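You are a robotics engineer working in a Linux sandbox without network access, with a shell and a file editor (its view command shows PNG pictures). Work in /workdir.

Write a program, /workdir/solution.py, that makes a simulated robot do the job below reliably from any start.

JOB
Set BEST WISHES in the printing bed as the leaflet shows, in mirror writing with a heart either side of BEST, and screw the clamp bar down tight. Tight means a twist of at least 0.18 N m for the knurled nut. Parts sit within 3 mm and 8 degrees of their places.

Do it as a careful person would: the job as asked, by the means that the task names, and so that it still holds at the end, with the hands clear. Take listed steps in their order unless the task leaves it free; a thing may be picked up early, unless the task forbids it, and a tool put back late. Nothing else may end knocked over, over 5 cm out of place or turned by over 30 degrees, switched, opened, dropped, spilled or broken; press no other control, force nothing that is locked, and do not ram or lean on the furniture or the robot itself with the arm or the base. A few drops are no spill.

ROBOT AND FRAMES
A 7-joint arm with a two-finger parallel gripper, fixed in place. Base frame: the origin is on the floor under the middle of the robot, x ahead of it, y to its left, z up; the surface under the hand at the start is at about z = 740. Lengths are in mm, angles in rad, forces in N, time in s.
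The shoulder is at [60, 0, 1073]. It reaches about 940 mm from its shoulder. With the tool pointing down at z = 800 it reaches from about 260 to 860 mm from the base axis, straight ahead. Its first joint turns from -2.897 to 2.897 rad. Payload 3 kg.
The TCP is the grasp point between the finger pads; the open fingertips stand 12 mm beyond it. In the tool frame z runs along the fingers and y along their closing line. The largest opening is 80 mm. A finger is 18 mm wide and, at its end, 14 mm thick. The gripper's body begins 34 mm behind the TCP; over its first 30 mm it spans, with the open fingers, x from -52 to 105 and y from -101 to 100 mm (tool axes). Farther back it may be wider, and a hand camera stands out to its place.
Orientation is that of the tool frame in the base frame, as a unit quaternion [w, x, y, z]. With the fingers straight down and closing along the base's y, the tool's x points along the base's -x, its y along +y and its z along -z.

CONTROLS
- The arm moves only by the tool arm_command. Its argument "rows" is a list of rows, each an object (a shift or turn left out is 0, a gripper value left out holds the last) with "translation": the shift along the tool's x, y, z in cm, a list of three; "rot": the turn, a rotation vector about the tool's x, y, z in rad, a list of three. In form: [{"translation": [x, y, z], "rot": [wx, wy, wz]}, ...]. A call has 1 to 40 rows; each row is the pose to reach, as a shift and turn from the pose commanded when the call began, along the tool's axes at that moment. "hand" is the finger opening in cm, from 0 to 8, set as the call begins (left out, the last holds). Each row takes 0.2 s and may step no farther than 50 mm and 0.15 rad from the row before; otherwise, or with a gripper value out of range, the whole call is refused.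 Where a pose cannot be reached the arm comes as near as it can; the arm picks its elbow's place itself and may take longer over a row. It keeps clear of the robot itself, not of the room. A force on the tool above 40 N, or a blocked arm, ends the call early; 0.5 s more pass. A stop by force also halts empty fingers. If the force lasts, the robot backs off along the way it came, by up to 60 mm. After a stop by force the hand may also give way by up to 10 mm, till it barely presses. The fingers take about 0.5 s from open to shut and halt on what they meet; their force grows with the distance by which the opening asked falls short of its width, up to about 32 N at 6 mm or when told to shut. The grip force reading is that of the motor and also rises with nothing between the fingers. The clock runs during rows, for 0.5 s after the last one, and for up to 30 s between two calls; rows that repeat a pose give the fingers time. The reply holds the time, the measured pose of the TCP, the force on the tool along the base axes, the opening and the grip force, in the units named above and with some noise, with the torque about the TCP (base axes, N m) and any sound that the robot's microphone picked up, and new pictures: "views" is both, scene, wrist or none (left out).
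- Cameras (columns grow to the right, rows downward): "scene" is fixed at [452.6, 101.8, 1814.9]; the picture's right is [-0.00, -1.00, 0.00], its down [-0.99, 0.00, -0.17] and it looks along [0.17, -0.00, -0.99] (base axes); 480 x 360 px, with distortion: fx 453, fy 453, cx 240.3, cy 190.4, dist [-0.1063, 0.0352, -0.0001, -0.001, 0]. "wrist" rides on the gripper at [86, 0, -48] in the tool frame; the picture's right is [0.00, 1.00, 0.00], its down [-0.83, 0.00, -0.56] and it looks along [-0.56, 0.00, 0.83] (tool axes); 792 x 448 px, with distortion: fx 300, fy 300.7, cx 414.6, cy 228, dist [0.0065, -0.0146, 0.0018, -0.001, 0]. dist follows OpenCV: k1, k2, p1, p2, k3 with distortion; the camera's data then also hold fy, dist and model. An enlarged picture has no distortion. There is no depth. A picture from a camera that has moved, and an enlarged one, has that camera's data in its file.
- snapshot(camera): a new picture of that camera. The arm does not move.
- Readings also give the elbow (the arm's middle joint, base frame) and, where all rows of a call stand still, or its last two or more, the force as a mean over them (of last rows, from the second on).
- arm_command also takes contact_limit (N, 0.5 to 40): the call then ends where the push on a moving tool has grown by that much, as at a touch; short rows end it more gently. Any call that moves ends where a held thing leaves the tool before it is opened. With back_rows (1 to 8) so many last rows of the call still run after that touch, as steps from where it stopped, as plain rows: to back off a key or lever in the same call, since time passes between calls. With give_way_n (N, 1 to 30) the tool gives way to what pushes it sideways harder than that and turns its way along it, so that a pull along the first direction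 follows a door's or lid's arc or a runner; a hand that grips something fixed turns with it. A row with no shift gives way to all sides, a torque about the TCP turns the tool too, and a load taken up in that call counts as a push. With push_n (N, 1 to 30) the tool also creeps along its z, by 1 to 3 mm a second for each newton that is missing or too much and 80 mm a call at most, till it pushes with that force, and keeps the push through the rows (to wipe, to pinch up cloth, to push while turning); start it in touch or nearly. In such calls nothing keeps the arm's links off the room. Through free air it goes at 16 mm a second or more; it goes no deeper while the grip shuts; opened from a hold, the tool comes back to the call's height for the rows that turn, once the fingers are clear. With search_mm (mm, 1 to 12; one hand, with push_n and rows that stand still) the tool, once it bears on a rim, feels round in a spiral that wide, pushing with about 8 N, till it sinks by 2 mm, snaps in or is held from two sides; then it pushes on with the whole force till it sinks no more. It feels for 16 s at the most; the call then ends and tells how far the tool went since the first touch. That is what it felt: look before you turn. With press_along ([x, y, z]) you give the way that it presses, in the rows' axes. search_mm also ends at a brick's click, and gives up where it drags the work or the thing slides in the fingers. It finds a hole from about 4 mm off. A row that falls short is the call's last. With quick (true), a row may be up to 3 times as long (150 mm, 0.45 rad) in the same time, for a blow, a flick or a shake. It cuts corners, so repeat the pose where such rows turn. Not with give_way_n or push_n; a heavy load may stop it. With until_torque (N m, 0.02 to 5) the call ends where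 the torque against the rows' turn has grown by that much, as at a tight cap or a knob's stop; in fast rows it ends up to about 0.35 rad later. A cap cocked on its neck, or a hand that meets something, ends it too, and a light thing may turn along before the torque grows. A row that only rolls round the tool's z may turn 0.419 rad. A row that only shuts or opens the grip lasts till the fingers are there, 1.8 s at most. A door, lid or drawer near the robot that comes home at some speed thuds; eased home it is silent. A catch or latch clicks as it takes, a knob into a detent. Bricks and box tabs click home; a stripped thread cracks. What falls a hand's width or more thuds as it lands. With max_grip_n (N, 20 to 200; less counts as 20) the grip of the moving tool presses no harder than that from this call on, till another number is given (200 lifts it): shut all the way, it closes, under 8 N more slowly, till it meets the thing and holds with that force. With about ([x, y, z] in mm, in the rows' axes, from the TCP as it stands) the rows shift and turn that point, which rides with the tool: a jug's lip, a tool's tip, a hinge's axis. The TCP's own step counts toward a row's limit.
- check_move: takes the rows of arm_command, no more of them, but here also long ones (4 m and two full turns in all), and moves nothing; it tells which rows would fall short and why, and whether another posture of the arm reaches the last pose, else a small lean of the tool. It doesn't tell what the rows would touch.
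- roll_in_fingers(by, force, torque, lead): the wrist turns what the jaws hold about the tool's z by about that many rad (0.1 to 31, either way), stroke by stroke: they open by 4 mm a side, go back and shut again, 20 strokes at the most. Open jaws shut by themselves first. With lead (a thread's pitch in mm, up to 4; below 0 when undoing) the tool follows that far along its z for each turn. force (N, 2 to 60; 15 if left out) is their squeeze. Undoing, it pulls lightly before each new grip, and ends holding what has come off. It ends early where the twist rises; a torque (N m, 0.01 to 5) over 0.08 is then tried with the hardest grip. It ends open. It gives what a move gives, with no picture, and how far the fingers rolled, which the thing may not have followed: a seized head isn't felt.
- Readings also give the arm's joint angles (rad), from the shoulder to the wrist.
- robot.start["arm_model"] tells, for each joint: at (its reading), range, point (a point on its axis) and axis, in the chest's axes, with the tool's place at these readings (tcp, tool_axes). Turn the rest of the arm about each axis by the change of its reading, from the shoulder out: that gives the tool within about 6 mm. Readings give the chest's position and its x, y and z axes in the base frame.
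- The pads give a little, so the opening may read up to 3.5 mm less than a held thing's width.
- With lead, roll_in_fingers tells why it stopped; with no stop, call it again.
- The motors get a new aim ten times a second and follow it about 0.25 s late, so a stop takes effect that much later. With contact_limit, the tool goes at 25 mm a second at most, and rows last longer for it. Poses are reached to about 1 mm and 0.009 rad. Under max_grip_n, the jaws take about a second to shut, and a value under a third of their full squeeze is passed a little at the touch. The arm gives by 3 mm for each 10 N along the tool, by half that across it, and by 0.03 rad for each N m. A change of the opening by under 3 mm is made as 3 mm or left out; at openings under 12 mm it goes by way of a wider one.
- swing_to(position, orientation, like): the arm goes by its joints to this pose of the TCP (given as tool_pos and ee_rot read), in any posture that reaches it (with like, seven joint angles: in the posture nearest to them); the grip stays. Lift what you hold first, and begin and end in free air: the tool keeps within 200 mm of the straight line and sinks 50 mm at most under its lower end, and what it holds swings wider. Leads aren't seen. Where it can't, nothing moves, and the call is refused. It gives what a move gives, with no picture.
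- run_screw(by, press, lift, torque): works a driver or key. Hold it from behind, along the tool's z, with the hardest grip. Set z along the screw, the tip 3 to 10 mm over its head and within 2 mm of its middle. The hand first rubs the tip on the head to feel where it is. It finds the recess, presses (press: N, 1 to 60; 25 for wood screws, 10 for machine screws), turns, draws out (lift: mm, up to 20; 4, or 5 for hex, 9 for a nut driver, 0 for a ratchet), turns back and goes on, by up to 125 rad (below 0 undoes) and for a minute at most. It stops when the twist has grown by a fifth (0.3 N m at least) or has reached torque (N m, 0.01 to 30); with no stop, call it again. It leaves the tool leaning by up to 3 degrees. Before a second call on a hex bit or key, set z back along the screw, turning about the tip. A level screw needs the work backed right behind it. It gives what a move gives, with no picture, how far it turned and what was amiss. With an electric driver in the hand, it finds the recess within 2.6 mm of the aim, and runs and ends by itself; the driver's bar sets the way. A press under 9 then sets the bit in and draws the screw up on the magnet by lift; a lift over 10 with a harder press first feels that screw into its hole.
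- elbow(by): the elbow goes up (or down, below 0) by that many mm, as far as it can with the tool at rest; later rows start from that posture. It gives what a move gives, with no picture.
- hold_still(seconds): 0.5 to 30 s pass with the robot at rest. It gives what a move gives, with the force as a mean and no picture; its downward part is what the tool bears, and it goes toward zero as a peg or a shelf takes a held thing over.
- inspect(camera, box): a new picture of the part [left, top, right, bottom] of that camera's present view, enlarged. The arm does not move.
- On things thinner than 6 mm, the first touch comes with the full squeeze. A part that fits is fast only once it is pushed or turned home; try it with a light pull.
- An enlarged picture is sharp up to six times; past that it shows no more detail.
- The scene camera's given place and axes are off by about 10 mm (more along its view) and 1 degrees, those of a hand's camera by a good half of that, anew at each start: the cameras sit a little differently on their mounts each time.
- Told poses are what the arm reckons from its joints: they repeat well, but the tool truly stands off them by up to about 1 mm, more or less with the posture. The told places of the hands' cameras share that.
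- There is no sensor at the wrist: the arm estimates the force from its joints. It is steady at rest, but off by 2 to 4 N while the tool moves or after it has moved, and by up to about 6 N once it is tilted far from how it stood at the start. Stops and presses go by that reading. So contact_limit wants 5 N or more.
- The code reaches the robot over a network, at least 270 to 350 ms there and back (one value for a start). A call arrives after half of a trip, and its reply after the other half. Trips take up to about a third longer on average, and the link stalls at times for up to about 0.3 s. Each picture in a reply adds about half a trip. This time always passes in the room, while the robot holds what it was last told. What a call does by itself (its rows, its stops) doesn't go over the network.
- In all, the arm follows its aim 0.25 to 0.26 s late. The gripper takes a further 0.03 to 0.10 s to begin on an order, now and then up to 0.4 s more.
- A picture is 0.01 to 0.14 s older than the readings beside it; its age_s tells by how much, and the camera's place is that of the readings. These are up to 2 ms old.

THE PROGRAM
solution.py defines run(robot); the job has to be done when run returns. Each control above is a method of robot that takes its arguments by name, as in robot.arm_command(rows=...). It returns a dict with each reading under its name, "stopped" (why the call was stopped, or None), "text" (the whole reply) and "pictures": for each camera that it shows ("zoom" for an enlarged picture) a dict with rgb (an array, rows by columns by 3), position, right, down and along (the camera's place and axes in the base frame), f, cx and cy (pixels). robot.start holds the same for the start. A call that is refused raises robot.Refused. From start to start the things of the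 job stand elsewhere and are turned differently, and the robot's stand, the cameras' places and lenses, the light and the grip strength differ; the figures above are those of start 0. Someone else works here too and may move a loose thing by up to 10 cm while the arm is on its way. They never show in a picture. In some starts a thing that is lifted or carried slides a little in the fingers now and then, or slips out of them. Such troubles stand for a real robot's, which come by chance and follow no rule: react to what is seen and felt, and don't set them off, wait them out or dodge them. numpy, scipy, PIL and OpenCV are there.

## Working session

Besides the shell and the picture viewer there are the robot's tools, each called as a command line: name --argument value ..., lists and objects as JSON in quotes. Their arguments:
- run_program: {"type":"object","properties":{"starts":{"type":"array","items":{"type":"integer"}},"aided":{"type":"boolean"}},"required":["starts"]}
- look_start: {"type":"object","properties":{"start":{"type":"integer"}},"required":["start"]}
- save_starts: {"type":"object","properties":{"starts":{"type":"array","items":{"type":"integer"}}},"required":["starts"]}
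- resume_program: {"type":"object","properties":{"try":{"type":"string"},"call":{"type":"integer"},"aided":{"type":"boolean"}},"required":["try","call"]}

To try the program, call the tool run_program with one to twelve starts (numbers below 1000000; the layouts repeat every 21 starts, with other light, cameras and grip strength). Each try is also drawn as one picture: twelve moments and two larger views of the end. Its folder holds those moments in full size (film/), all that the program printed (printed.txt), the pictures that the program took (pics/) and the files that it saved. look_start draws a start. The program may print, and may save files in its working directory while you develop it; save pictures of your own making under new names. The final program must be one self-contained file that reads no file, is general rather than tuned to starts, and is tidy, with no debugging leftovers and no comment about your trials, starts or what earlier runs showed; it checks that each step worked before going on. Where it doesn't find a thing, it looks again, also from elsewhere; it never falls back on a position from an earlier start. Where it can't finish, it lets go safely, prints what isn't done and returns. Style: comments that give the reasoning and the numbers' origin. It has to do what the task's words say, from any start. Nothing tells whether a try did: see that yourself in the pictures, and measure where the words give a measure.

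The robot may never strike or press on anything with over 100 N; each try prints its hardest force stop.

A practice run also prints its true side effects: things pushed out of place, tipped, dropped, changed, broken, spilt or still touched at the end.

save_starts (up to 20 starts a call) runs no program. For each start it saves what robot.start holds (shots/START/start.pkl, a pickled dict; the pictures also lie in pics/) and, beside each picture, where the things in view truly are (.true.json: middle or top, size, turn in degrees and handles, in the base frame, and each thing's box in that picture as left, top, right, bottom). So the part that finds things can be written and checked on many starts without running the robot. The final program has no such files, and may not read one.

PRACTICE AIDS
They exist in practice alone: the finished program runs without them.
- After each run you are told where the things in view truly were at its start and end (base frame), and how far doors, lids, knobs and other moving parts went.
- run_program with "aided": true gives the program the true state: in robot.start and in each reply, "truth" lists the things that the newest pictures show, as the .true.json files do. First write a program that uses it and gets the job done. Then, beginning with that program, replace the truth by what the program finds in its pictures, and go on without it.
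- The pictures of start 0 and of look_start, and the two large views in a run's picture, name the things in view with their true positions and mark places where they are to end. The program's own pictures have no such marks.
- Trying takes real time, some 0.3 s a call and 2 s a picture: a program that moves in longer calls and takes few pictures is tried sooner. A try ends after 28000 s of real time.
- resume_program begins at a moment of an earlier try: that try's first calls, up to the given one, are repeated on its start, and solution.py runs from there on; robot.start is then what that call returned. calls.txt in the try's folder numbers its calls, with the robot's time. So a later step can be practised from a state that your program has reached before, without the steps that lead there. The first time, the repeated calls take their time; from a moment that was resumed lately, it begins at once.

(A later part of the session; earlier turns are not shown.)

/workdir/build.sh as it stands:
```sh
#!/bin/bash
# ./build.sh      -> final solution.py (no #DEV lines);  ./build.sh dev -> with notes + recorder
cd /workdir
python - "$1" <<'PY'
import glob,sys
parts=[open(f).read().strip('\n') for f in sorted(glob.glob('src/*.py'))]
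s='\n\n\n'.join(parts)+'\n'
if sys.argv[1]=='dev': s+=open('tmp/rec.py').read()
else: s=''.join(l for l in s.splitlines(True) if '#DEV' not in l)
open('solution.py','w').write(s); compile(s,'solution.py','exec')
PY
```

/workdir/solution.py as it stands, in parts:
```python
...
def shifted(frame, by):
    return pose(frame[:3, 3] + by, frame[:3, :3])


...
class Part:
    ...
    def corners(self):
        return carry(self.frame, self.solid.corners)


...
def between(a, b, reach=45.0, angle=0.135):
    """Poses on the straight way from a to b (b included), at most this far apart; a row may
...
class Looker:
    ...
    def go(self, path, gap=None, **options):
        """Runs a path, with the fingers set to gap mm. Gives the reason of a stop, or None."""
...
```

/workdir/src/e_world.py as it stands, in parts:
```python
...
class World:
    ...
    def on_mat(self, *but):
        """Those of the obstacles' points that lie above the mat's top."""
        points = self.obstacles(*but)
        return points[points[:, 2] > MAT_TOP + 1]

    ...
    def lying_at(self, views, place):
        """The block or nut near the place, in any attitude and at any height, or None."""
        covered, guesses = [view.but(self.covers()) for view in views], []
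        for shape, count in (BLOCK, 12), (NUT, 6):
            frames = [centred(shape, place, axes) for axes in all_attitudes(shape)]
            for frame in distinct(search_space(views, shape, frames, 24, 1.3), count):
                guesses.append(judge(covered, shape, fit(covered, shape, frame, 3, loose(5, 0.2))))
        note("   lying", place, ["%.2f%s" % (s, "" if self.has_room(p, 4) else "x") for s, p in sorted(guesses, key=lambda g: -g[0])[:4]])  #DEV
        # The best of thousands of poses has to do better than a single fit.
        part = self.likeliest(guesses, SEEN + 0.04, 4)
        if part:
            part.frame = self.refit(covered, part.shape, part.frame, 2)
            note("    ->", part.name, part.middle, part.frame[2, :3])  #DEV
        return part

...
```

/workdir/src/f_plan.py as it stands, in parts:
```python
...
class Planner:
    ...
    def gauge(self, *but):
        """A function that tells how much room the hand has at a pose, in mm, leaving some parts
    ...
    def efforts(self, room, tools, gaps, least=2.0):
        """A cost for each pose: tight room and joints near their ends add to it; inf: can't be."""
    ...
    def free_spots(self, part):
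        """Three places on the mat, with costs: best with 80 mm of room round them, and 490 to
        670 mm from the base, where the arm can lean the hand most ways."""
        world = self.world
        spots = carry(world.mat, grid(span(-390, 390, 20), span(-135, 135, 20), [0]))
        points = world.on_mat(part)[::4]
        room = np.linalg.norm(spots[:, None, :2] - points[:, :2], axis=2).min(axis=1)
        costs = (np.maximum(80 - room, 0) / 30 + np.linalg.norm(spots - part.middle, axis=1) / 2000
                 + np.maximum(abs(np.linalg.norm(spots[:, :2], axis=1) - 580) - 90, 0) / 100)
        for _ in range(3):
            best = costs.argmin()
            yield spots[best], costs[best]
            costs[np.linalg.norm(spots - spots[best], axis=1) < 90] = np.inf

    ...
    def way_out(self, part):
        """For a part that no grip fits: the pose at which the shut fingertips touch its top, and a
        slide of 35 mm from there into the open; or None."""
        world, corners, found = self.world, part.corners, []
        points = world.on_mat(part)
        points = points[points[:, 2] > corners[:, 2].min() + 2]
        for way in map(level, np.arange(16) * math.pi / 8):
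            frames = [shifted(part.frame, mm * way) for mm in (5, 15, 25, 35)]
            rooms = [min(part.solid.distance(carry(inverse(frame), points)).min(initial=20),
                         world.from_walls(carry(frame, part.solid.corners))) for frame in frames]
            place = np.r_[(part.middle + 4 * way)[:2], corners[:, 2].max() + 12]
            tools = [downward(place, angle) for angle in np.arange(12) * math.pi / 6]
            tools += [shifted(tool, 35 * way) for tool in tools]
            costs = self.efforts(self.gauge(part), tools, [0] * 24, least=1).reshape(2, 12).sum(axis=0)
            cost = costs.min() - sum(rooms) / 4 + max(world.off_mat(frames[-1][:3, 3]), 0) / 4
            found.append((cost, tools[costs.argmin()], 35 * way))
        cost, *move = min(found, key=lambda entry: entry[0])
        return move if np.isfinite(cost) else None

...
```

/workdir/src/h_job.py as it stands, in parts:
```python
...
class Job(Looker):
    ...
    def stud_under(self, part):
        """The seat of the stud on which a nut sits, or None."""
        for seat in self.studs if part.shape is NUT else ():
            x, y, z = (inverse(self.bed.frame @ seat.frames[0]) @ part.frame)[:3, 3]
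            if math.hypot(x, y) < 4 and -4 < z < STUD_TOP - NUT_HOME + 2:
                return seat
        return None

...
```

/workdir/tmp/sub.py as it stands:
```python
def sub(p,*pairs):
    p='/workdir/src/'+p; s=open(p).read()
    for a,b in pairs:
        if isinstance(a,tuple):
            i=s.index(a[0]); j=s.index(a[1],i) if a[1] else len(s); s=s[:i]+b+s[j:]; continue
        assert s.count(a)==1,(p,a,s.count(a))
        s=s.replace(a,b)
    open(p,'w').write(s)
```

```bash
cd /workdir && sed -n 1,270p src/h_job.py
```

```text
# ---------------------------------------------------------------------------
# The job.
# ---------------------------------------------------------------------------

# The leaflet's rows from above, left to right as seen from the robot; the glyphs' tops point away.
FAR_ROW = ("heart", "T", "S", "E", "B", "heart")
NEAR_ROW = ("S", "E", "H", "S", "I", "W")
NUT_ON, NUT_HOME = STUD_TOP - 2, SPACER_TOP + 5     # a nut sinks 2 mm before its thread takes
NUT_WIDTH, NUT_GAP = 26.2, 35.0
TOUCH = 7           # N; the force reading wanders by up to 4 N on the move
# Tight is 0.18 N m. The arm's estimate of a twist on the move may be 0.12 too high, so a nut is
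# snug at 0.3 and is drawn on from there; the pads slip on it at about 0.45.
SNUG, FIRM = 0.3, 0.5


def fills(gap, width):
    """Whether the shut fingers' gap is that of a thing so wide: the pads give by up to 3.5 mm."""
    return width - 3.6 < gap < width + 1.5


class Seat:
    """Where a part belongs in the bed's frame, in each of the turns that look alike."""

    def __init__(self, name, place):
        count = {"H": 2, "I": 2, "bar": 2, "nut": 12}.get(name, 1)
        self.name = name
        self.frames = [upright(place, 2 * math.pi * k / count) for k in range(count)]

    def nearest(self, frame):
        return min(self.frames, key=lambda own: apart(own, frame)[1])


class Job(Looker):
    """The leaflet's steps: the far row, the near row, the bar and the nuts."""

    def __init__(self, robot):
        super().__init__(robot)
        # Mirror writing reads from right to left.
        rows = [[Seat(name, ((2.5 - k) * PITCH, y, PLATE)) for k, name in enumerate(reversed(row))]
                for row, y in ((FAR_ROW, ROW), (NEAR_ROW, -ROW))]
        self.studs = [Seat("nut", (x, 0, NUT_HOME)) for x in (STUD, -STUD)]
        self.steps = [*rows, [Seat("bar", (0, 0, SPACER_TOP))], self.studs]
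        self.dragged = None     # where the bed was left after it had been pulled nearer

    def open_steps(self):
        filled = [part.seat for part in self.world.seated]
        steps = [[seat for seat in step if seat not in filled] for step in self.steps]
        return [step for step in steps if step]

    def open_seats(self):
        return [seat for step in self.open_steps() for seat in step]

    def work(self):
        """Goes on till all shows seated, or eight setbacks running have brought it no further."""
        setbacks, lost = 0, True
        for _ in range(100):        # 15 parts, and far more second tries than they ever need
            seated = len(self.world.seated)
            try:
                if lost:
                    self.take_stock((0, 0.5, -0.5)[setbacks % 3])
                    lost = False
                self.planner.whim = max(setbacks - 2, 0)
                if self.open_steps():
                    self.advance(self.open_steps()[0])
                elif self.check_seats():
                    return
                if len(self.world.seated) != seated:
                    setbacks = 0
            # A fit to a picture that shows next to nothing may fail in its numbers, too.
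            except (Setback, self.robot.Refused, ValueError, IndexError, cv2.error) as setback:
                print(f"Setback: {setback}")
                isinstance(setback, Setback) or print(__import__("traceback").format_exc())  #DEV
                setbacks, lost = setbacks + 1, True
                if setbacks > 7:
                    return

    def take_stock(self, turned):
        """Forgets the loose parts and finds all anew, looking from a side turned by that angle."""
        self.free_hand()
        if not self.bed:
            self.get_bearings()
        self.world.parts = [self.bed] + self.world.seated
        self.check_seats()
        self.survey(turned, [seat.name for seat in self.open_seats()])
        for seat in self.open_seats():
            for part in self.world.named(seat.name):
                if part.shape is not NUT and self.is_home(part.frame, seat):
                    part.seat = seat

    def is_home(self, frame, seat):
        """Within the task's 3 mm and 8 degrees, less what a fit may be off."""
        frame = inverse(self.bed.frame) @ frame
        distance, angle = apart(frame, seat.nearest(frame))
        return distance < 2.5 and (frame[2, 2] > 0.99 if seat.name == "nut" else angle < 0.12)

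    def home_of(self, part, seat):
        """The pose in a seat that is nearest to the part's own."""
        return self.bed.frame @ seat.nearest(inverse(self.bed.frame) @ part.frame)

    def shows_home(self, view, part, seat):
        """Whether the picture shows the right part right down in its seat, the right way round."""
        view = view.but(self.world.covers(part))
        frame = fit([view], part.shape, self.home_of(part, seat), 1.5, loose((1, 1, 0.5), 0.02))
        score, seen = judge([view], part.shape, frame, trust=0.3)
        # Its neighbours hide much of it, so it may score less than a part that stands free.
        good = score > 0.3 and seen.name in (seat.name, None) and self.is_home(seen.frame, seat)
        note("   home %s %.2f" % (seen.name, score), (inverse(self.home_of(part, seat)) @ seen.frame)[:3, 3], np.array(getattr(seen, "dbg", [0] * 4))[1:4] * 100, "" if good else "NOT HOME") if not good or not part.seat else None  #DEV
        return good

    def check_seats(self):
        """Looks whether all that was seated still is. What shows amiss twice no longer counts, till
        it shows home again: something that had fallen on it may have hidden it or pressed it over."""
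        view = self.locate_bed()
        for part in self.amiss:
            if part.seat in self.open_seats():
                part.frame = self.home_of(part, part.seat)
                self.world.parts.append(part)
        amiss = [part for part in self.world.seated if not self.shows_home(view, part, part.seat)]
        if amiss:
            view = self.look(carry(self.bed.frame, BED.corners), 250, self.ahead + 1.2, 0.2, 0.25)
            self.follow_bed(view, self.bed.frame, 3)
            amiss = [part for part in amiss if not self.shows_home(view, part, part.seat)]
            self.world.parts = [part for part in self.world.parts if part not in amiss]
        self.check_studs(view.but(self.world.covers(self.bed)))
        self.amiss = amiss
        return not amiss

    def check_studs(self, view):
        """Takes note of nuts that sit on a stud, at any height, and haven't been drawn tight."""
        for seat in self.studs:
            if seat in self.open_seats():
                home, known = self.bed.frame @ seat.frames[0], loose((0.5, 0.5, 2), 0.03)
                frames = [fit([view], NUT, shifted(home, Z * rise), 2, known)
                          for rise in range(-4, 9, 3)]
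                score, nut = best_of([view], NUT, frames)
                note("   stud %.2f" % score, nut.middle)  #DEV
                if score > 0.5:     # a bare spacer is a light disc, too
                    self.world.parts.append(nut)

    # --- choosing what to do next ---

    def goals(self, seat):
        lift = Z * (NUT_ON - NUT_HOME) * (seat.name == "nut")
        return [Target(shifted(self.bed.frame @ frame, lift), 0, None) for frame in seat.frames]

    def stud_under(self, part):
        """The seat of the stud on which a nut sits, or None."""
        for seat in self.studs if part.shape is NUT else ():
            x, y, z = (inverse(self.bed.frame @ seat.frames[0]) @ part.frame)[:3, 3]
            if math.hypot(x, y) < 4 and -4 < z < STUD_TOP - NUT_HOME + 2:
                return seat
        return None

    def movable(self, name):
        """The loose parts of that name. A pull on a nut on its stud, or on anything under a nut or
        under the bar, could lift the bed."""
        world = self.world
        above_it = {"nut": (), "bar": ("nut",)}.get(name, ("nut", "bar"))
        if any(part.name in above_it and (part.seat or self.stud_under(part)) for part in world.parts):
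            return []
        return [part for part in world.named(name) if not self.stud_under(part)]

    def advance(self, seats):
        """Makes one move toward filling one of the seats."""
        world, planner = self.world, self.planner
        if self.clear_bed():
            return self.take_stock(0)
        for nut in world.named("nut"):
            if self.stud_under(nut) in seats:
                return self.grip_on_stud(nut, self.stud_under(nut))
        self.make_room()
        wanted = [(seat, part) for seat in seats for part in self.movable(seat.name)]
        # A block whose glyph is hidden may be a missing one; set upright, it can be read.
        wanted += [(seat, part) for seat in seats for part in self.movable(None)
                   if seat.name in GLYPHS and not world.named(seat.name)]
        names = " or ".join(seat.name for seat in seats)
        if not wanted:
            raise Setback(f"no {names} can be found")
        if self.fetch(wanted, direct=True):
            return
        # A part that is needed later may be in the way. The spare blocks have to stay put.
        later = {part for seat in self.open_seats() for part in self.movable(seat.name)}
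        places = [part.middle for _, part in wanted]
        places += [self.goals(seat)[0].frame[:3, 3] for seat in seats]
        for part in later:
            if any(0 < math.dist(part.middle, place) < 45 + part.shape.radius for place in places):
                stops = planner.stops(part, STANDING)
                for move in planner.moves(part, part.frame, grips_of(part.shape), stops):
                    return self.move(part, *move, None)
        self.rake(wanted[0][1])
        raise Setback(f"no {names} can be gripped")

    def fetch(self, wanted, direct):
        """Makes the least bold move of any part toward its seat, and tells whether there was one."""
        for boldness, (seat, part) in itertools.product(range(4), wanted):
            move = self.planner.plan(part, self.goals(seat), boldness, direct)
            if move:
                self.move(part, *move, seat)
                return True
        return False

    def clear_bed(self):
        """Takes the highest of the parts that have fallen on the bed to the mat, as others may lie
        under it or lean on it. Tells whether there was one."""
        seats = {seat.name: seat for step in self.steps for seat in step}
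        fallen = [part for name in (*seats, None) for part in self.movable(name)
                  if self.over_bed(part.middle)]
        if fallen:
            part = max(fallen, key=lambda part: part.corners[:, 2].max())
            if not self.fetch([(seats[part.name or "heart"], part)], direct=False):
                self.rake(part)
                raise Setback(f"the {part.name or 'block'} on the bed can't be gripped")
        return bool(fallen)

    def rake(self, part):
        """Draws a part out of a corner, with the shut fingertips pressed on its top."""
        for tool, slide in filter(None, [self.planner.way_out(part)]):
            note("rake", part.name, part.middle, slide)  #DEV
            self.travel(above(tool), 0)
            self.lower(above(tool, -6), 12)
            # The arm gives by 3 mm for each 10 N, so 2 mm keep the touch.
            self.go(between(self.arm.aim, shifted(self.arm.aim, slide - 2 * Z), 5), contact_limit=20)
            self.let_go(None)

    def make_room(self):
        """Slides the bed a little, once, if it lies too far off or too near the leaflet. The grip
        is across the rails of its near row, which the bar would cover."""
        bed, planner, arm = self.bed, self.planner, self.arm
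        covered = any(part.shape is BAR for part in self.world.seated)
        dragged = self.dragged is not None and apart(self.dragged, bed.frame)[0] < 15
        if covered or dragged or planner.hardship(bed.frame) < 0.75:
            return
        goal = planner.better_place(bed)
        if goal is None:
            return
        grips = [Grip(downward((0, -ROW, PLATE + 13.5), angle), 38.9, 47.9, 0, False)
                 for angle in (0, math.pi)]
        for grip, _ in planner.moves(bed, bed.frame, grips, [Target(goal, 0, goal)]):
            note("drag", (inverse(bed.frame) @ goal)[:3, 3])  #DEV
            self.travel(above(bed.frame @ grip.hold), grip.opening)
            if not self.follow_bed(self.picture(bed.corners), bed.frame, 3):
                raise Setback("the bed has moved")
            self.clasp(bed.frame @ grip.hold, grip)
            way = between(arm.aim, goal @ inverse(bed.frame) @ arm.aim, 4, 0.02)
            self.go(way, contact_limit=25)      # it slides at about 9 N
            self.world.shift(bed, arm.tool @ inverse(grip.hold))
            self.let_go(grip.opening)
            self.locate_bed()
            self.dragged = bed.frame
            return

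    # --- taking and setting down ---

    def lower(self, goal, slow=6.0):
        """Comes down to a pose, the last mm slowly, till it touches. Gives the mm left."""
        near = above(goal, min(slow, self.arm.aim[2, 3] - goal[2, 3]))
        self.go(between(self.arm.aim, near) + between(near, goal, 2), contact_limit=TOUCH)
        return self.arm.tool[2, 3] - goal[2, 3]

    def clasp(self, tool, grip):
        """Comes down round a thing from above it, and shuts the fingers on it."""
        arm = self.arm
        self.go(between(arm.aim, above(tool, HOVER - 4)))
        if self.lower(tool) > 2.5:
            raise Setback("the fingers met something on their way down")
        self.go([arm.aim], 0)
        note("   clasp", self.arm.gap, difference(self.arm.tool, tool)[:3])  #DEV
        if not (fills(arm.gap, grip.width) if grip.width else 8 < arm.gap < grip.opening - 4):
            raise Setback(f"the fingers shut to a gap of {arm.gap} mm")
```

```bash
cd /workdir && sed -n 270,530p src/h_job.py
```

```text
    def open_fingers(self, gap):
        """A stop by force halts the fingers wherever they are, so they are told again."""
        for _ in range(3):
            if not self.go([self.arm.aim], gap):
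                return

    def let_go(self, gap):
        self.load = None
        self.open_fingers(gap)
        self.go(between(self.arm.aim, above(self.arm.aim), 14))

    def glance_round(self, view, place):
        """Takes note of what has come to stand near a place since the survey."""
        self.notice(view, self.world.unexplained_near(view, place, 70, 75))

    def confirm(self, part, grip):
        """From right above a part, fits and reads it afresh; tells if the grip still suits."""
        world, planner, shape = self.world, self.planner, part.shape
        self.travel(above(part.frame @ grip.hold), grip.opening)
        view = self.picture(np.vstack([part.corners, around(part.middle, 45)]))
        alone = view.but(world.covers(part))
        guesses = [nudged(part.frame, (0, 0, 0, 0, 0, mm / shape.radius))
                   for mm in ([0] if shape is NUT else range(-5, 6))]
        frame = world.refit([alone], shape, search(alone, shape, guesses, 8, 0.7, -Z)[0][1], 2)
        score, seen = judge([alone], shape, frame, trust=0.1)
        note("   hover %s %.2f" % (seen.name, score), seen.middle - part.middle, "%.1f deg" % np.degrees(apart(seen.frame, part.frame)[1]), np.array(getattr(seen, "dbg", [0] * 4))[1:4] * 100)  #DEV
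        if score < SEEN:
            self.mistakes.append(part.middle)
            raise Setback(f"the {part.name or 'block'} isn't where it was")
        if shape is NUT:        # its turn doesn't show, and doesn't matter
            back = turn_vector(inverse(seen.frame) @ part.frame)[2]
            seen.frame = seen.frame @ upright(0 * Z, back)
        same = seen.name in (part.name, None) and apart(seen.frame, part.frame)[1] < 0.4
        part.name, part.frame = seen.name or part.name, seen.frame
        self.glance_round(view, part.middle)
        effort = planner.efforts(planner.gauge(part), [part.frame @ grip.hold], [grip.opening], 1)
        return same and np.isfinite(effort[0])

    def move(self, part, grip, target, seat):
        """Takes a part to its seat, or to a stop on the mat."""
        note("move", part.name, part.middle, "w%s/%.0f" % (grip.width, grip.opening), grip.hold[:3, 3], "lean %.0f>%.0f" % tuple(np.degrees(leans(np.array([part.frame, target.frame]) @ grip.hold))), "seat" if target.rest is None else "stop", "t=%.0f" % self.arm.reply["clock"])  #DEV
        if not self.confirm(part, grip):
            return
        if target.rest is None and part.name != seat.name:
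            raise Setback("a block can't be read")
        self.clasp(part.frame @ grip.hold, grip)
        # The pads square and centre the part; along them, it is where the hand's error left it.
        error = inverse(part.frame @ grip.hold) @ self.arm.tool
        hold = grip.hold @ pose(error[:3, 3] * (1, 0, 1), turn(Y * turn_vector(error)[1]))
        self.load, self.grip = part, grip._replace(hold=hold)
        if self.go(between(self.arm.aim, above(self.arm.aim), 7)):
            raise Setback(f"the {part.name} can't be lifted")
        if target.rest is None:
            self.set_in(seat, inverse(self.bed.frame) @ target.frame)
        else:
            self.set_aside(target)

    def study_load(self):
        """Fits the part in the fingers, and tells whether it shows. It can have slid only along the
        pads and turned only about their closing line. Such a pose has to show better than the one
        that it was taken in, and the more so the more it is turned: a turn that hides a shaded
        face gains up to 0.5 a rad by that alone."""
        part, shape = self.load, self.load.shape
        view = self.picture(np.vstack([part.corners, around(part.middle, 22)]))
        tool, held = self.arm.tool, inverse(self.grip.hold)

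        def rated(frame, reach, shift, swing):
            known = loose((shift, 0.3, shift), (0.005, swing, 0.005), tool[:3, :3])
            frame = fit([view], shape, frame, reach, known)
            return judge([view], shape, frame)[0], frame

        def merit(entry):
            return entry[0] - 0.7 * apart(entry[1], part.frame)[1]

        slides = [pose((x, 0, z), turn(Y * swing / shape.radius))
                  for x, z, swing in grid((-4, 0, 4), (0, 4, 8), (-10, -5, 0, 5, 10))]
        kept = rated(part.frame, 1.5, 0.5, 0.02)
        slid = max((rated(tool @ slide @ held, 3, 4, 0.15) for slide in slides), key=merit)
        score, frame = slid if merit(slid) > merit(kept) + 0.04 else kept
        note("   load", *[x for s, f in (kept, slid) for d in [difference(f, part.frame)] for x in ("%.2f" % s, d[:3] @ tool[:3, :3], "%.1f |" % np.degrees(d[3:] @ tool[:3, 1]))], self.arm.gap, "SLID" if frame is slid[1] else "")  #DEV
        if score > SEEN:
            part.frame, self.grip = frame, self.grip._replace(hold=inverse(frame) @ tool)
        return score > SEEN

    def can_reach(self, frame):
        """Whether the load can be brought to that pose, and let go of there."""
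        room, tool = self.planner.gauge(self.load), frame @ self.grip.hold
        gaps = self.arm.gap, self.grip.opening
        return np.isfinite(self.planner.efforts(room, [tool, tool], gaps, least=0)).all()

    def any_stop(self):
        """A target on the mat for the load as it is held, upright if that can be; or None."""
        part, planner = self.load, self.planner
        others = planner.stops(part, LYING + [part.frame[:3, :3]])
        stops = planner.stops(part, STANDING)
        stops += [stop._replace(cost=stop.cost + 3) for stop in others]
        return next(planner.moves(part, None, [self.grip], stops), (None, None))[1]

    def set_aside(self, target=None):
        """Sets the load down on the mat: at the target if that can still be, or else anywhere."""
        part = self.load
        for _ in range(3):
            target = target or self.any_stop()
            if target is None:
                break
            self.travel(above(target.frame @ self.grip.hold))
            if self.grip.width:
                self.study_load()
            place = target.frame[:3, 3]
            self.glance_round(self.picture(around(place, 60)), place)
            near = carry(inverse(target.rest), self.world.obstacles(part))
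            if self.can_reach(target.frame) and part.solid.distance(near).min() > -1:
                self.lower(shifted(target.frame @ self.grip.hold, -0.3 * Z), 10)
                self.let_go(self.grip.opening + WIDER)
                part.frame = target.rest
                return
            target = None
        raise Setback(f"there is no place to set the {part.name} down")

    def feel_in(self):
        """Presses lightly on a rim and feels round for the way in. Tells whether it found one."""
        down = list(-self.arm.tool[2, :3])
        reply = self.robot.arm_command(rows=[{}] * 3, push_n=8, search_mm=3, press_along=down)
        note("   feel", reply["tool_pos"], reply["force"], (reply["stopped"] or "")[:60])  #DEV
        return self.arm.restart(reply)["stopped"] is not None

    def insert(self, goal, sure):
        """Lowers the load from above into its place, and tells whether it got there to within
        3.5 mm: the tool's true height is off by up to 1 mm both here and where the part was taken.
        Unless the load's height in the fingers is sure, its way in is felt for in any case."""
        arm, name = self.arm, self.load.name
        entry = {"bar": STUD_TOP - SPACER_TOP, "nut": 2}.get(name, 10)  # where it may meet a rim
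        self.go(between(arm.aim, above(goal, HOVER - 4)))
        if self.lower(above(goal, entry + 4), 4) >= 2:
            return False
        # The joints stick a little; the miss stays the same on the rest of the way down.
        miss = difference(above(goal, entry + 4), arm.tool)[:3] * (1, 1, 0)
        self.lower(shifted(goal, miss - 2 * Z), entry + 6)
        note("   lowered miss", miss[:3], "short %.1f" % (self.arm.tool - goal)[2, 3], self.arm.reply["force"])  #DEV
        sunk = sure and (arm.tool - goal)[2, 3] < min(0.8 * entry, 3.5) or self.feel_in()
        return sunk and (arm.tool - goal)[2, 3] < 3.5

    def set_in(self, seat, place):
        """Brings the load over its place in the bed, sees both from there, and lowers it."""
        part, bed, taken = self.load, self.bed, self.grip.hold
        for _ in range(4):
            self.travel(above(bed.frame @ place @ self.grip.hold))
            if not self.study_load():
                break
            if not self.follow_bed(self.picture(bed.corners), bed.frame, 3):
                self.locate_bed()
                continue
            if not self.can_reach(bed.frame @ place):
                return self.set_aside()
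            goal = bed.frame @ place @ self.grip.hold
            # How far a nut has slid in the fingers is less sure than its rim is high.
            if self.insert(goal, part.shape is not NUT or apart(taken, self.grip.hold)[0] < 1.8):
                return self.screw(part, seat) if part.shape is NUT else self.release(part, seat)
            self.go(between(self.arm.aim, above(goal), 10))
        raise Setback(f"the {part.name} won't go into its place")

    def release(self, part, seat, gap=None):
        """Lets go of a part in its seat, and looks whether it is home."""
        self.let_go(gap or self.grip.opening)
        view = self.picture(np.vstack([part.corners, self.bed.corners]))
        if not (self.follow_bed(view, self.bed.frame, 3) and self.shows_home(view, part, seat)):
            if not self.shows_home(self.locate_bed(), part, seat):
                raise Setback(f"the {part.name} isn't home")
        part.seat, part.frame = seat, self.home_of(part, seat)

    # --- the nuts ---

    def grip_on_stud(self, nut, seat):
        """Takes hold of a nut that already sits on its stud, and screws it down."""
        x, y, _ = (self.bed.frame @ seat.frames[0])[:3, 3]
        nut.frame = upright((x, y, nut.frame[2, 3]), 0)
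        grips = [grip for grip in grips_of(NUT) if grip.final]
        for grip, _ in self.planner.moves(nut, nut.frame, grips, [Target(nut.frame, 0, None)]):
            self.confirm(nut, grip)
            self.clasp(upright(nut.frame[:3, 3], 0) @ grip.hold, grip)
            return self.screw(nut, seat)
        raise Setback("the nut on its stud can't be reached")

    def twist(self, torque):
        """Turns the gripped nut along its thread (M6, 1 mm a turn), till the last joint ends or the
        torque is met. Gives the angle at which it was met, or inf."""
        arm, first = self.arm, self.arm.joints[6]
        angles = span(0, max(arm.chain.high[6] - first, 0), 0.13)
        path = [arm.aim @ upright(Z * angle / (2 * math.pi), angle) for angle in angles]
        stop = self.go(path, until_torque=torque)
        note("   twist", torque, "%.1f" % (arm.joints[6] - first), bool(stop), arm.tool[:3, 3], arm.gap, "%.2f" % arm.joints[2])  #DEV
        return arm.joints[6] - first if "torque" in (stop or "") else math.inf

    def grip_anew(self, place):
        """Opens, rolls back as far as the last joint goes, and shuts again, upright at a place."""
        arm = self.arm
        self.open_fingers(NUT_GAP)
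        angles = span(0, arm.joints[6] - arm.chain.low[6], 0.4)     # a rolling row may turn 0.419
        self.go([arm.aim @ upright(0 * Z, -angle) for angle in angles])
        self.go(between(arm.aim, downward(place, heading(-arm.aim[:3, 0])), 3))
        self.go([arm.aim], 0)

    def screw(self, nut, seat):
        """Runs the nut down stroke by stroke with the hardest grip. The first nut tips the bar,
        whose other end rises by 2 mm, so the twist may grow slowly: a nut counts as tight once it
        has been snug from the start, and drawn on from there, in three strokes running."""
        arm, self.load, drawn = self.arm, None, 0
        # At this height the pads span the nut wherever it is, and clear the bar's raised end.
        place = np.r_[arm.aim[:2, 3], self.bed.frame[2, 3] + NUT_HOME + 17.5]
        for count in range(24):
            if count:
                self.grip_anew(place)
            if not fills(arm.gap, NUT_WIDTH):
                raise Setback("the nut isn't between the fingers")
            snug_at = self.twist(SNUG)
            if snug_at < math.inf:
                self.twist(FIRM)
            drawn = drawn + 1 if snug_at < 1.5 else 0
            if drawn >= 3 and count >= 11:      # the thread takes 41 rad, or up to ten strokes
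                nut.frame = self.bed.frame @ seat.frames[0]
                return self.release(nut, seat, NUT_GAP)
        raise Setback("the nut doesn't draw tight")

    def free_hand(self):
        """After a setback: sets down what is held, or opens the fingers a little, and rises."""
        arm = self.arm
        if self.load:
            try:
                self.go(between(arm.aim, above(arm.aim, 20), 10))
                return self.set_aside()
            except Setback:
                pass
        if self.load:       # no good place: it is set down on whatever is below
            self.lower(shifted(arm.aim, Z * (MAT_TOP - self.load.corners[:, 2].min())), 20)
        if arm.tool[2, 3] < MAT_TOP + 110:
            gripping = arm.reply["gripper_force"] > 5 and arm.gap > 3
            self.let_go(min(arm.gap + 6, WIDE) if gripping else None)


def run(robot):
    job = Job(robot)
    try:
        job.work()
    finally:
        try:
            job.free_hand()
        except (Setback, robot.Refused) as setback:
            print(f"The hand couldn't be freed: {setback}")
    if job.open_seats():
        print("Not done:", ", ".join(seat.name for seat in job.open_seats()))
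    else:
        print("The type is set and the clamp bar is screwed down.")
```

```bash
cd /workdir/tmp && cat > e1.py <<'EOF'
from sub import sub
sub('e_world.py',("SEEN + 0.04, 4)","SEEN + 0.06, 4)"))
sub('f_plan.py',("""            costs = self.efforts(self.gauge(part), tools, [0] * 24, least=1).reshape(2, 12).sum(axis=0)
""","""            costs = self.efforts(room, tools, [0] * 24, least=1).reshape(2, 12).sum(axis=0)
"""),("""        points = world.on_mat(part)
        points = points[points[:, 2] > corners[:, 2].min() + 2]""","""        room, points = self.gauge(part), world.on_mat(part)
        points = points[points[:, 2] > corners[:, 2].min() + 2]"""))
sub('h_job.py',('''"""Looks whether all that was seated still is. What shows amiss twice no longer counts, till
        it shows home again: something that had fallen on it may have hidden it or pressed it over."""''','''"""Looks whether all that was seated still is. What shows amiss twice no longer counts, till
        it shows home again: a fallen part may have hidden it or pressed it over."""'''),
("""        world = self.world
        above_it = {"nut": (), "bar": ("nut",)}.get(name, ("nut", "bar"))
        if any(part.name in above_it and (part.seat or self.stud_under(part)) for part in world.parts):
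            return []
""","""        world, over = self.world, {"nut": (), "bar": ("nut",)}.get(name, ("nut", "bar"))
        if any(part.name in over and (part.seat or self.stud_under(part)) for part in world.parts):
            return []
"""),
('"""Makes the least bold move of any part toward its seat, and tells whether there was one."""','"""Makes the least bold move of any part toward its seat; tells whether there was one."""'),
("""            self.go(between(self.arm.aim, shifted(self.arm.aim, slide - 2 * Z), 5), contact_limit=20)
""","""            start = self.arm.aim
            self.go(between(start, shifted(start, slide - 2 * Z), 5), contact_limit=20)
"""))
EOF
python e1.py; cd .. && ./build.sh && awk 'length>100' solution.py; python -m pyflakes solution.py 2>&1 | head; cat tmp/drop2.py; cat tmp/rec.py; ./build.sh dev
```

```text
python3.13: No module named pyflakes
_Job = Job
class Job(_Job):
    """many deliberate drops over the bed, each followed by four pictures of the bed"""
    def __init__(self, robot):
        super().__init__(robot)
        self.rng = np.random.default_rng(int(abs(robot.start["tool_pos"][0] * 1000 + robot.start["tool_pos"][1] * 10)) + SEED)
        self.drops = [n for n in range(12) if self.rng.random() < (0.15 if n < 3 else 0.4)] + [12, 13, 14]
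        self.stuck = 0

    def take_stock(self, turned):
        n = len(self.world.seated)
        self.stuck = self.stuck + 1 if n <= getattr(self, "best", -1) else 0
        self.best = max(n, getattr(self, "best", -1))
        if self.stuck > 5:
            raise SystemError("stuck")
        return super().take_stock(turned)

    def set_in(self, seat, place):
        n = len(self.world.seated)
        if n in self.drops:
            self.drops.remove(n)
            goal = above(self.bed.frame @ place @ self.grip.hold)
            spot = carry(self.bed.frame, (self.rng.uniform(-90, 90), self.rng.uniform(-50, 45), 0))
            if self.load.shape is BLOCK and self.rng.random() < 0.4:
                spot = carry(self.bed.frame, place[:3, 3] + (self.rng.uniform(-12, 12), self.rng.uniform(-12, 12), 0))
            if self.load.shape is BAR:
                spot = carry(self.bed.frame, (self.rng.uniform(-40, 40), self.rng.uniform(-60, 0), 0))
                goal = nudged(goal, (0, 0, 0, 0, 0, self.rng.uniform(-0.3, 0.3)))
            frame = goal @ inverse(self.grip.hold)
            goal = shifted(goal, (spot - frame[:3, 3]) * (1, 1, 0))
            goal[2, 3] += MAT_TOP + 50 - carry(frame, self.load.solid.corners)[:, 2].min()
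            way = level(self.rng.uniform(0, 6.28)) * self.rng.uniform(2, 20)
            self.travel(shifted(goal, -1.5 * way))
            name, self.load = self.load.name, None
            self.go([shifted(goal, k * way) for k in (-0.5, 0.5, 1.5)], self.arm.gap + 8)
            self.go([above(self.arm.aim, 15)])
            note("DROP", name, n, carry(inverse(self.bed.frame), spot))
            for turned in (0.3, -1.3, 1.7):
                try:
                    self.look(patch_of(self.bed.frame, 125, 70, 20), 250, self.ahead + turned, 0.5, 0.2)
                    _EXTRA.append((_CALLS[0].__len__(), name, self.mount.shift, self.world.mat, [(p.name, p.frame) for p in [self.bed] + self.world.seated]))
                except Setback:
                    pass
            raise Setback(f"test drop of {name}")
        return super().set_in(seat, place)
SEED = 0


np.set_printoptions(precision=1, suppress=True, linewidth=200)
_LOG, _EXTRA, _CALLS = [], [], []
def note(*a):
    _LOG.append(" ".join(map(str, a)))
_run = run
def run(robot):
    import pickle, time, traceback, builtins
    calls = []; _CALLS.append(calls)
    def strip(r):
        r = dict(r); r["pictures"] = {k: {a: b for a, b in p.items() if a != "rgb"} for k, p in (r.get("pictures") or {}).items()}
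        return r
    class Rec:
        Refused = robot.Refused
        start = robot.start
        def __getattr__(self, name):
            def call(**kw):
                try:
                    r = getattr(robot, name)(**kw)
                except robot.Refused as e:
                    calls.append((name, kw, str(e))); raise
                calls.append((name, kw, strip(r))); return r
            return call
    def both(*a):
        note("##", "call", len(calls), *a); builtins.print(*a)
    globals()["print"] = both
    t = time.process_time()
    try:
        _run(Rec())
    except Exception:
        both(traceback.format_exc())
    both("cpu %.0f calls %d" % (time.process_time() - t, len(calls)))
    pickle.dump((strip(robot.start), calls), open("replies.pkl", "wb"))
    pickle.dump(_EXTRA, open("extra.pkl", "wb"))
    open("log.txt", "w").write("\n".join(_LOG) + "\n")
```

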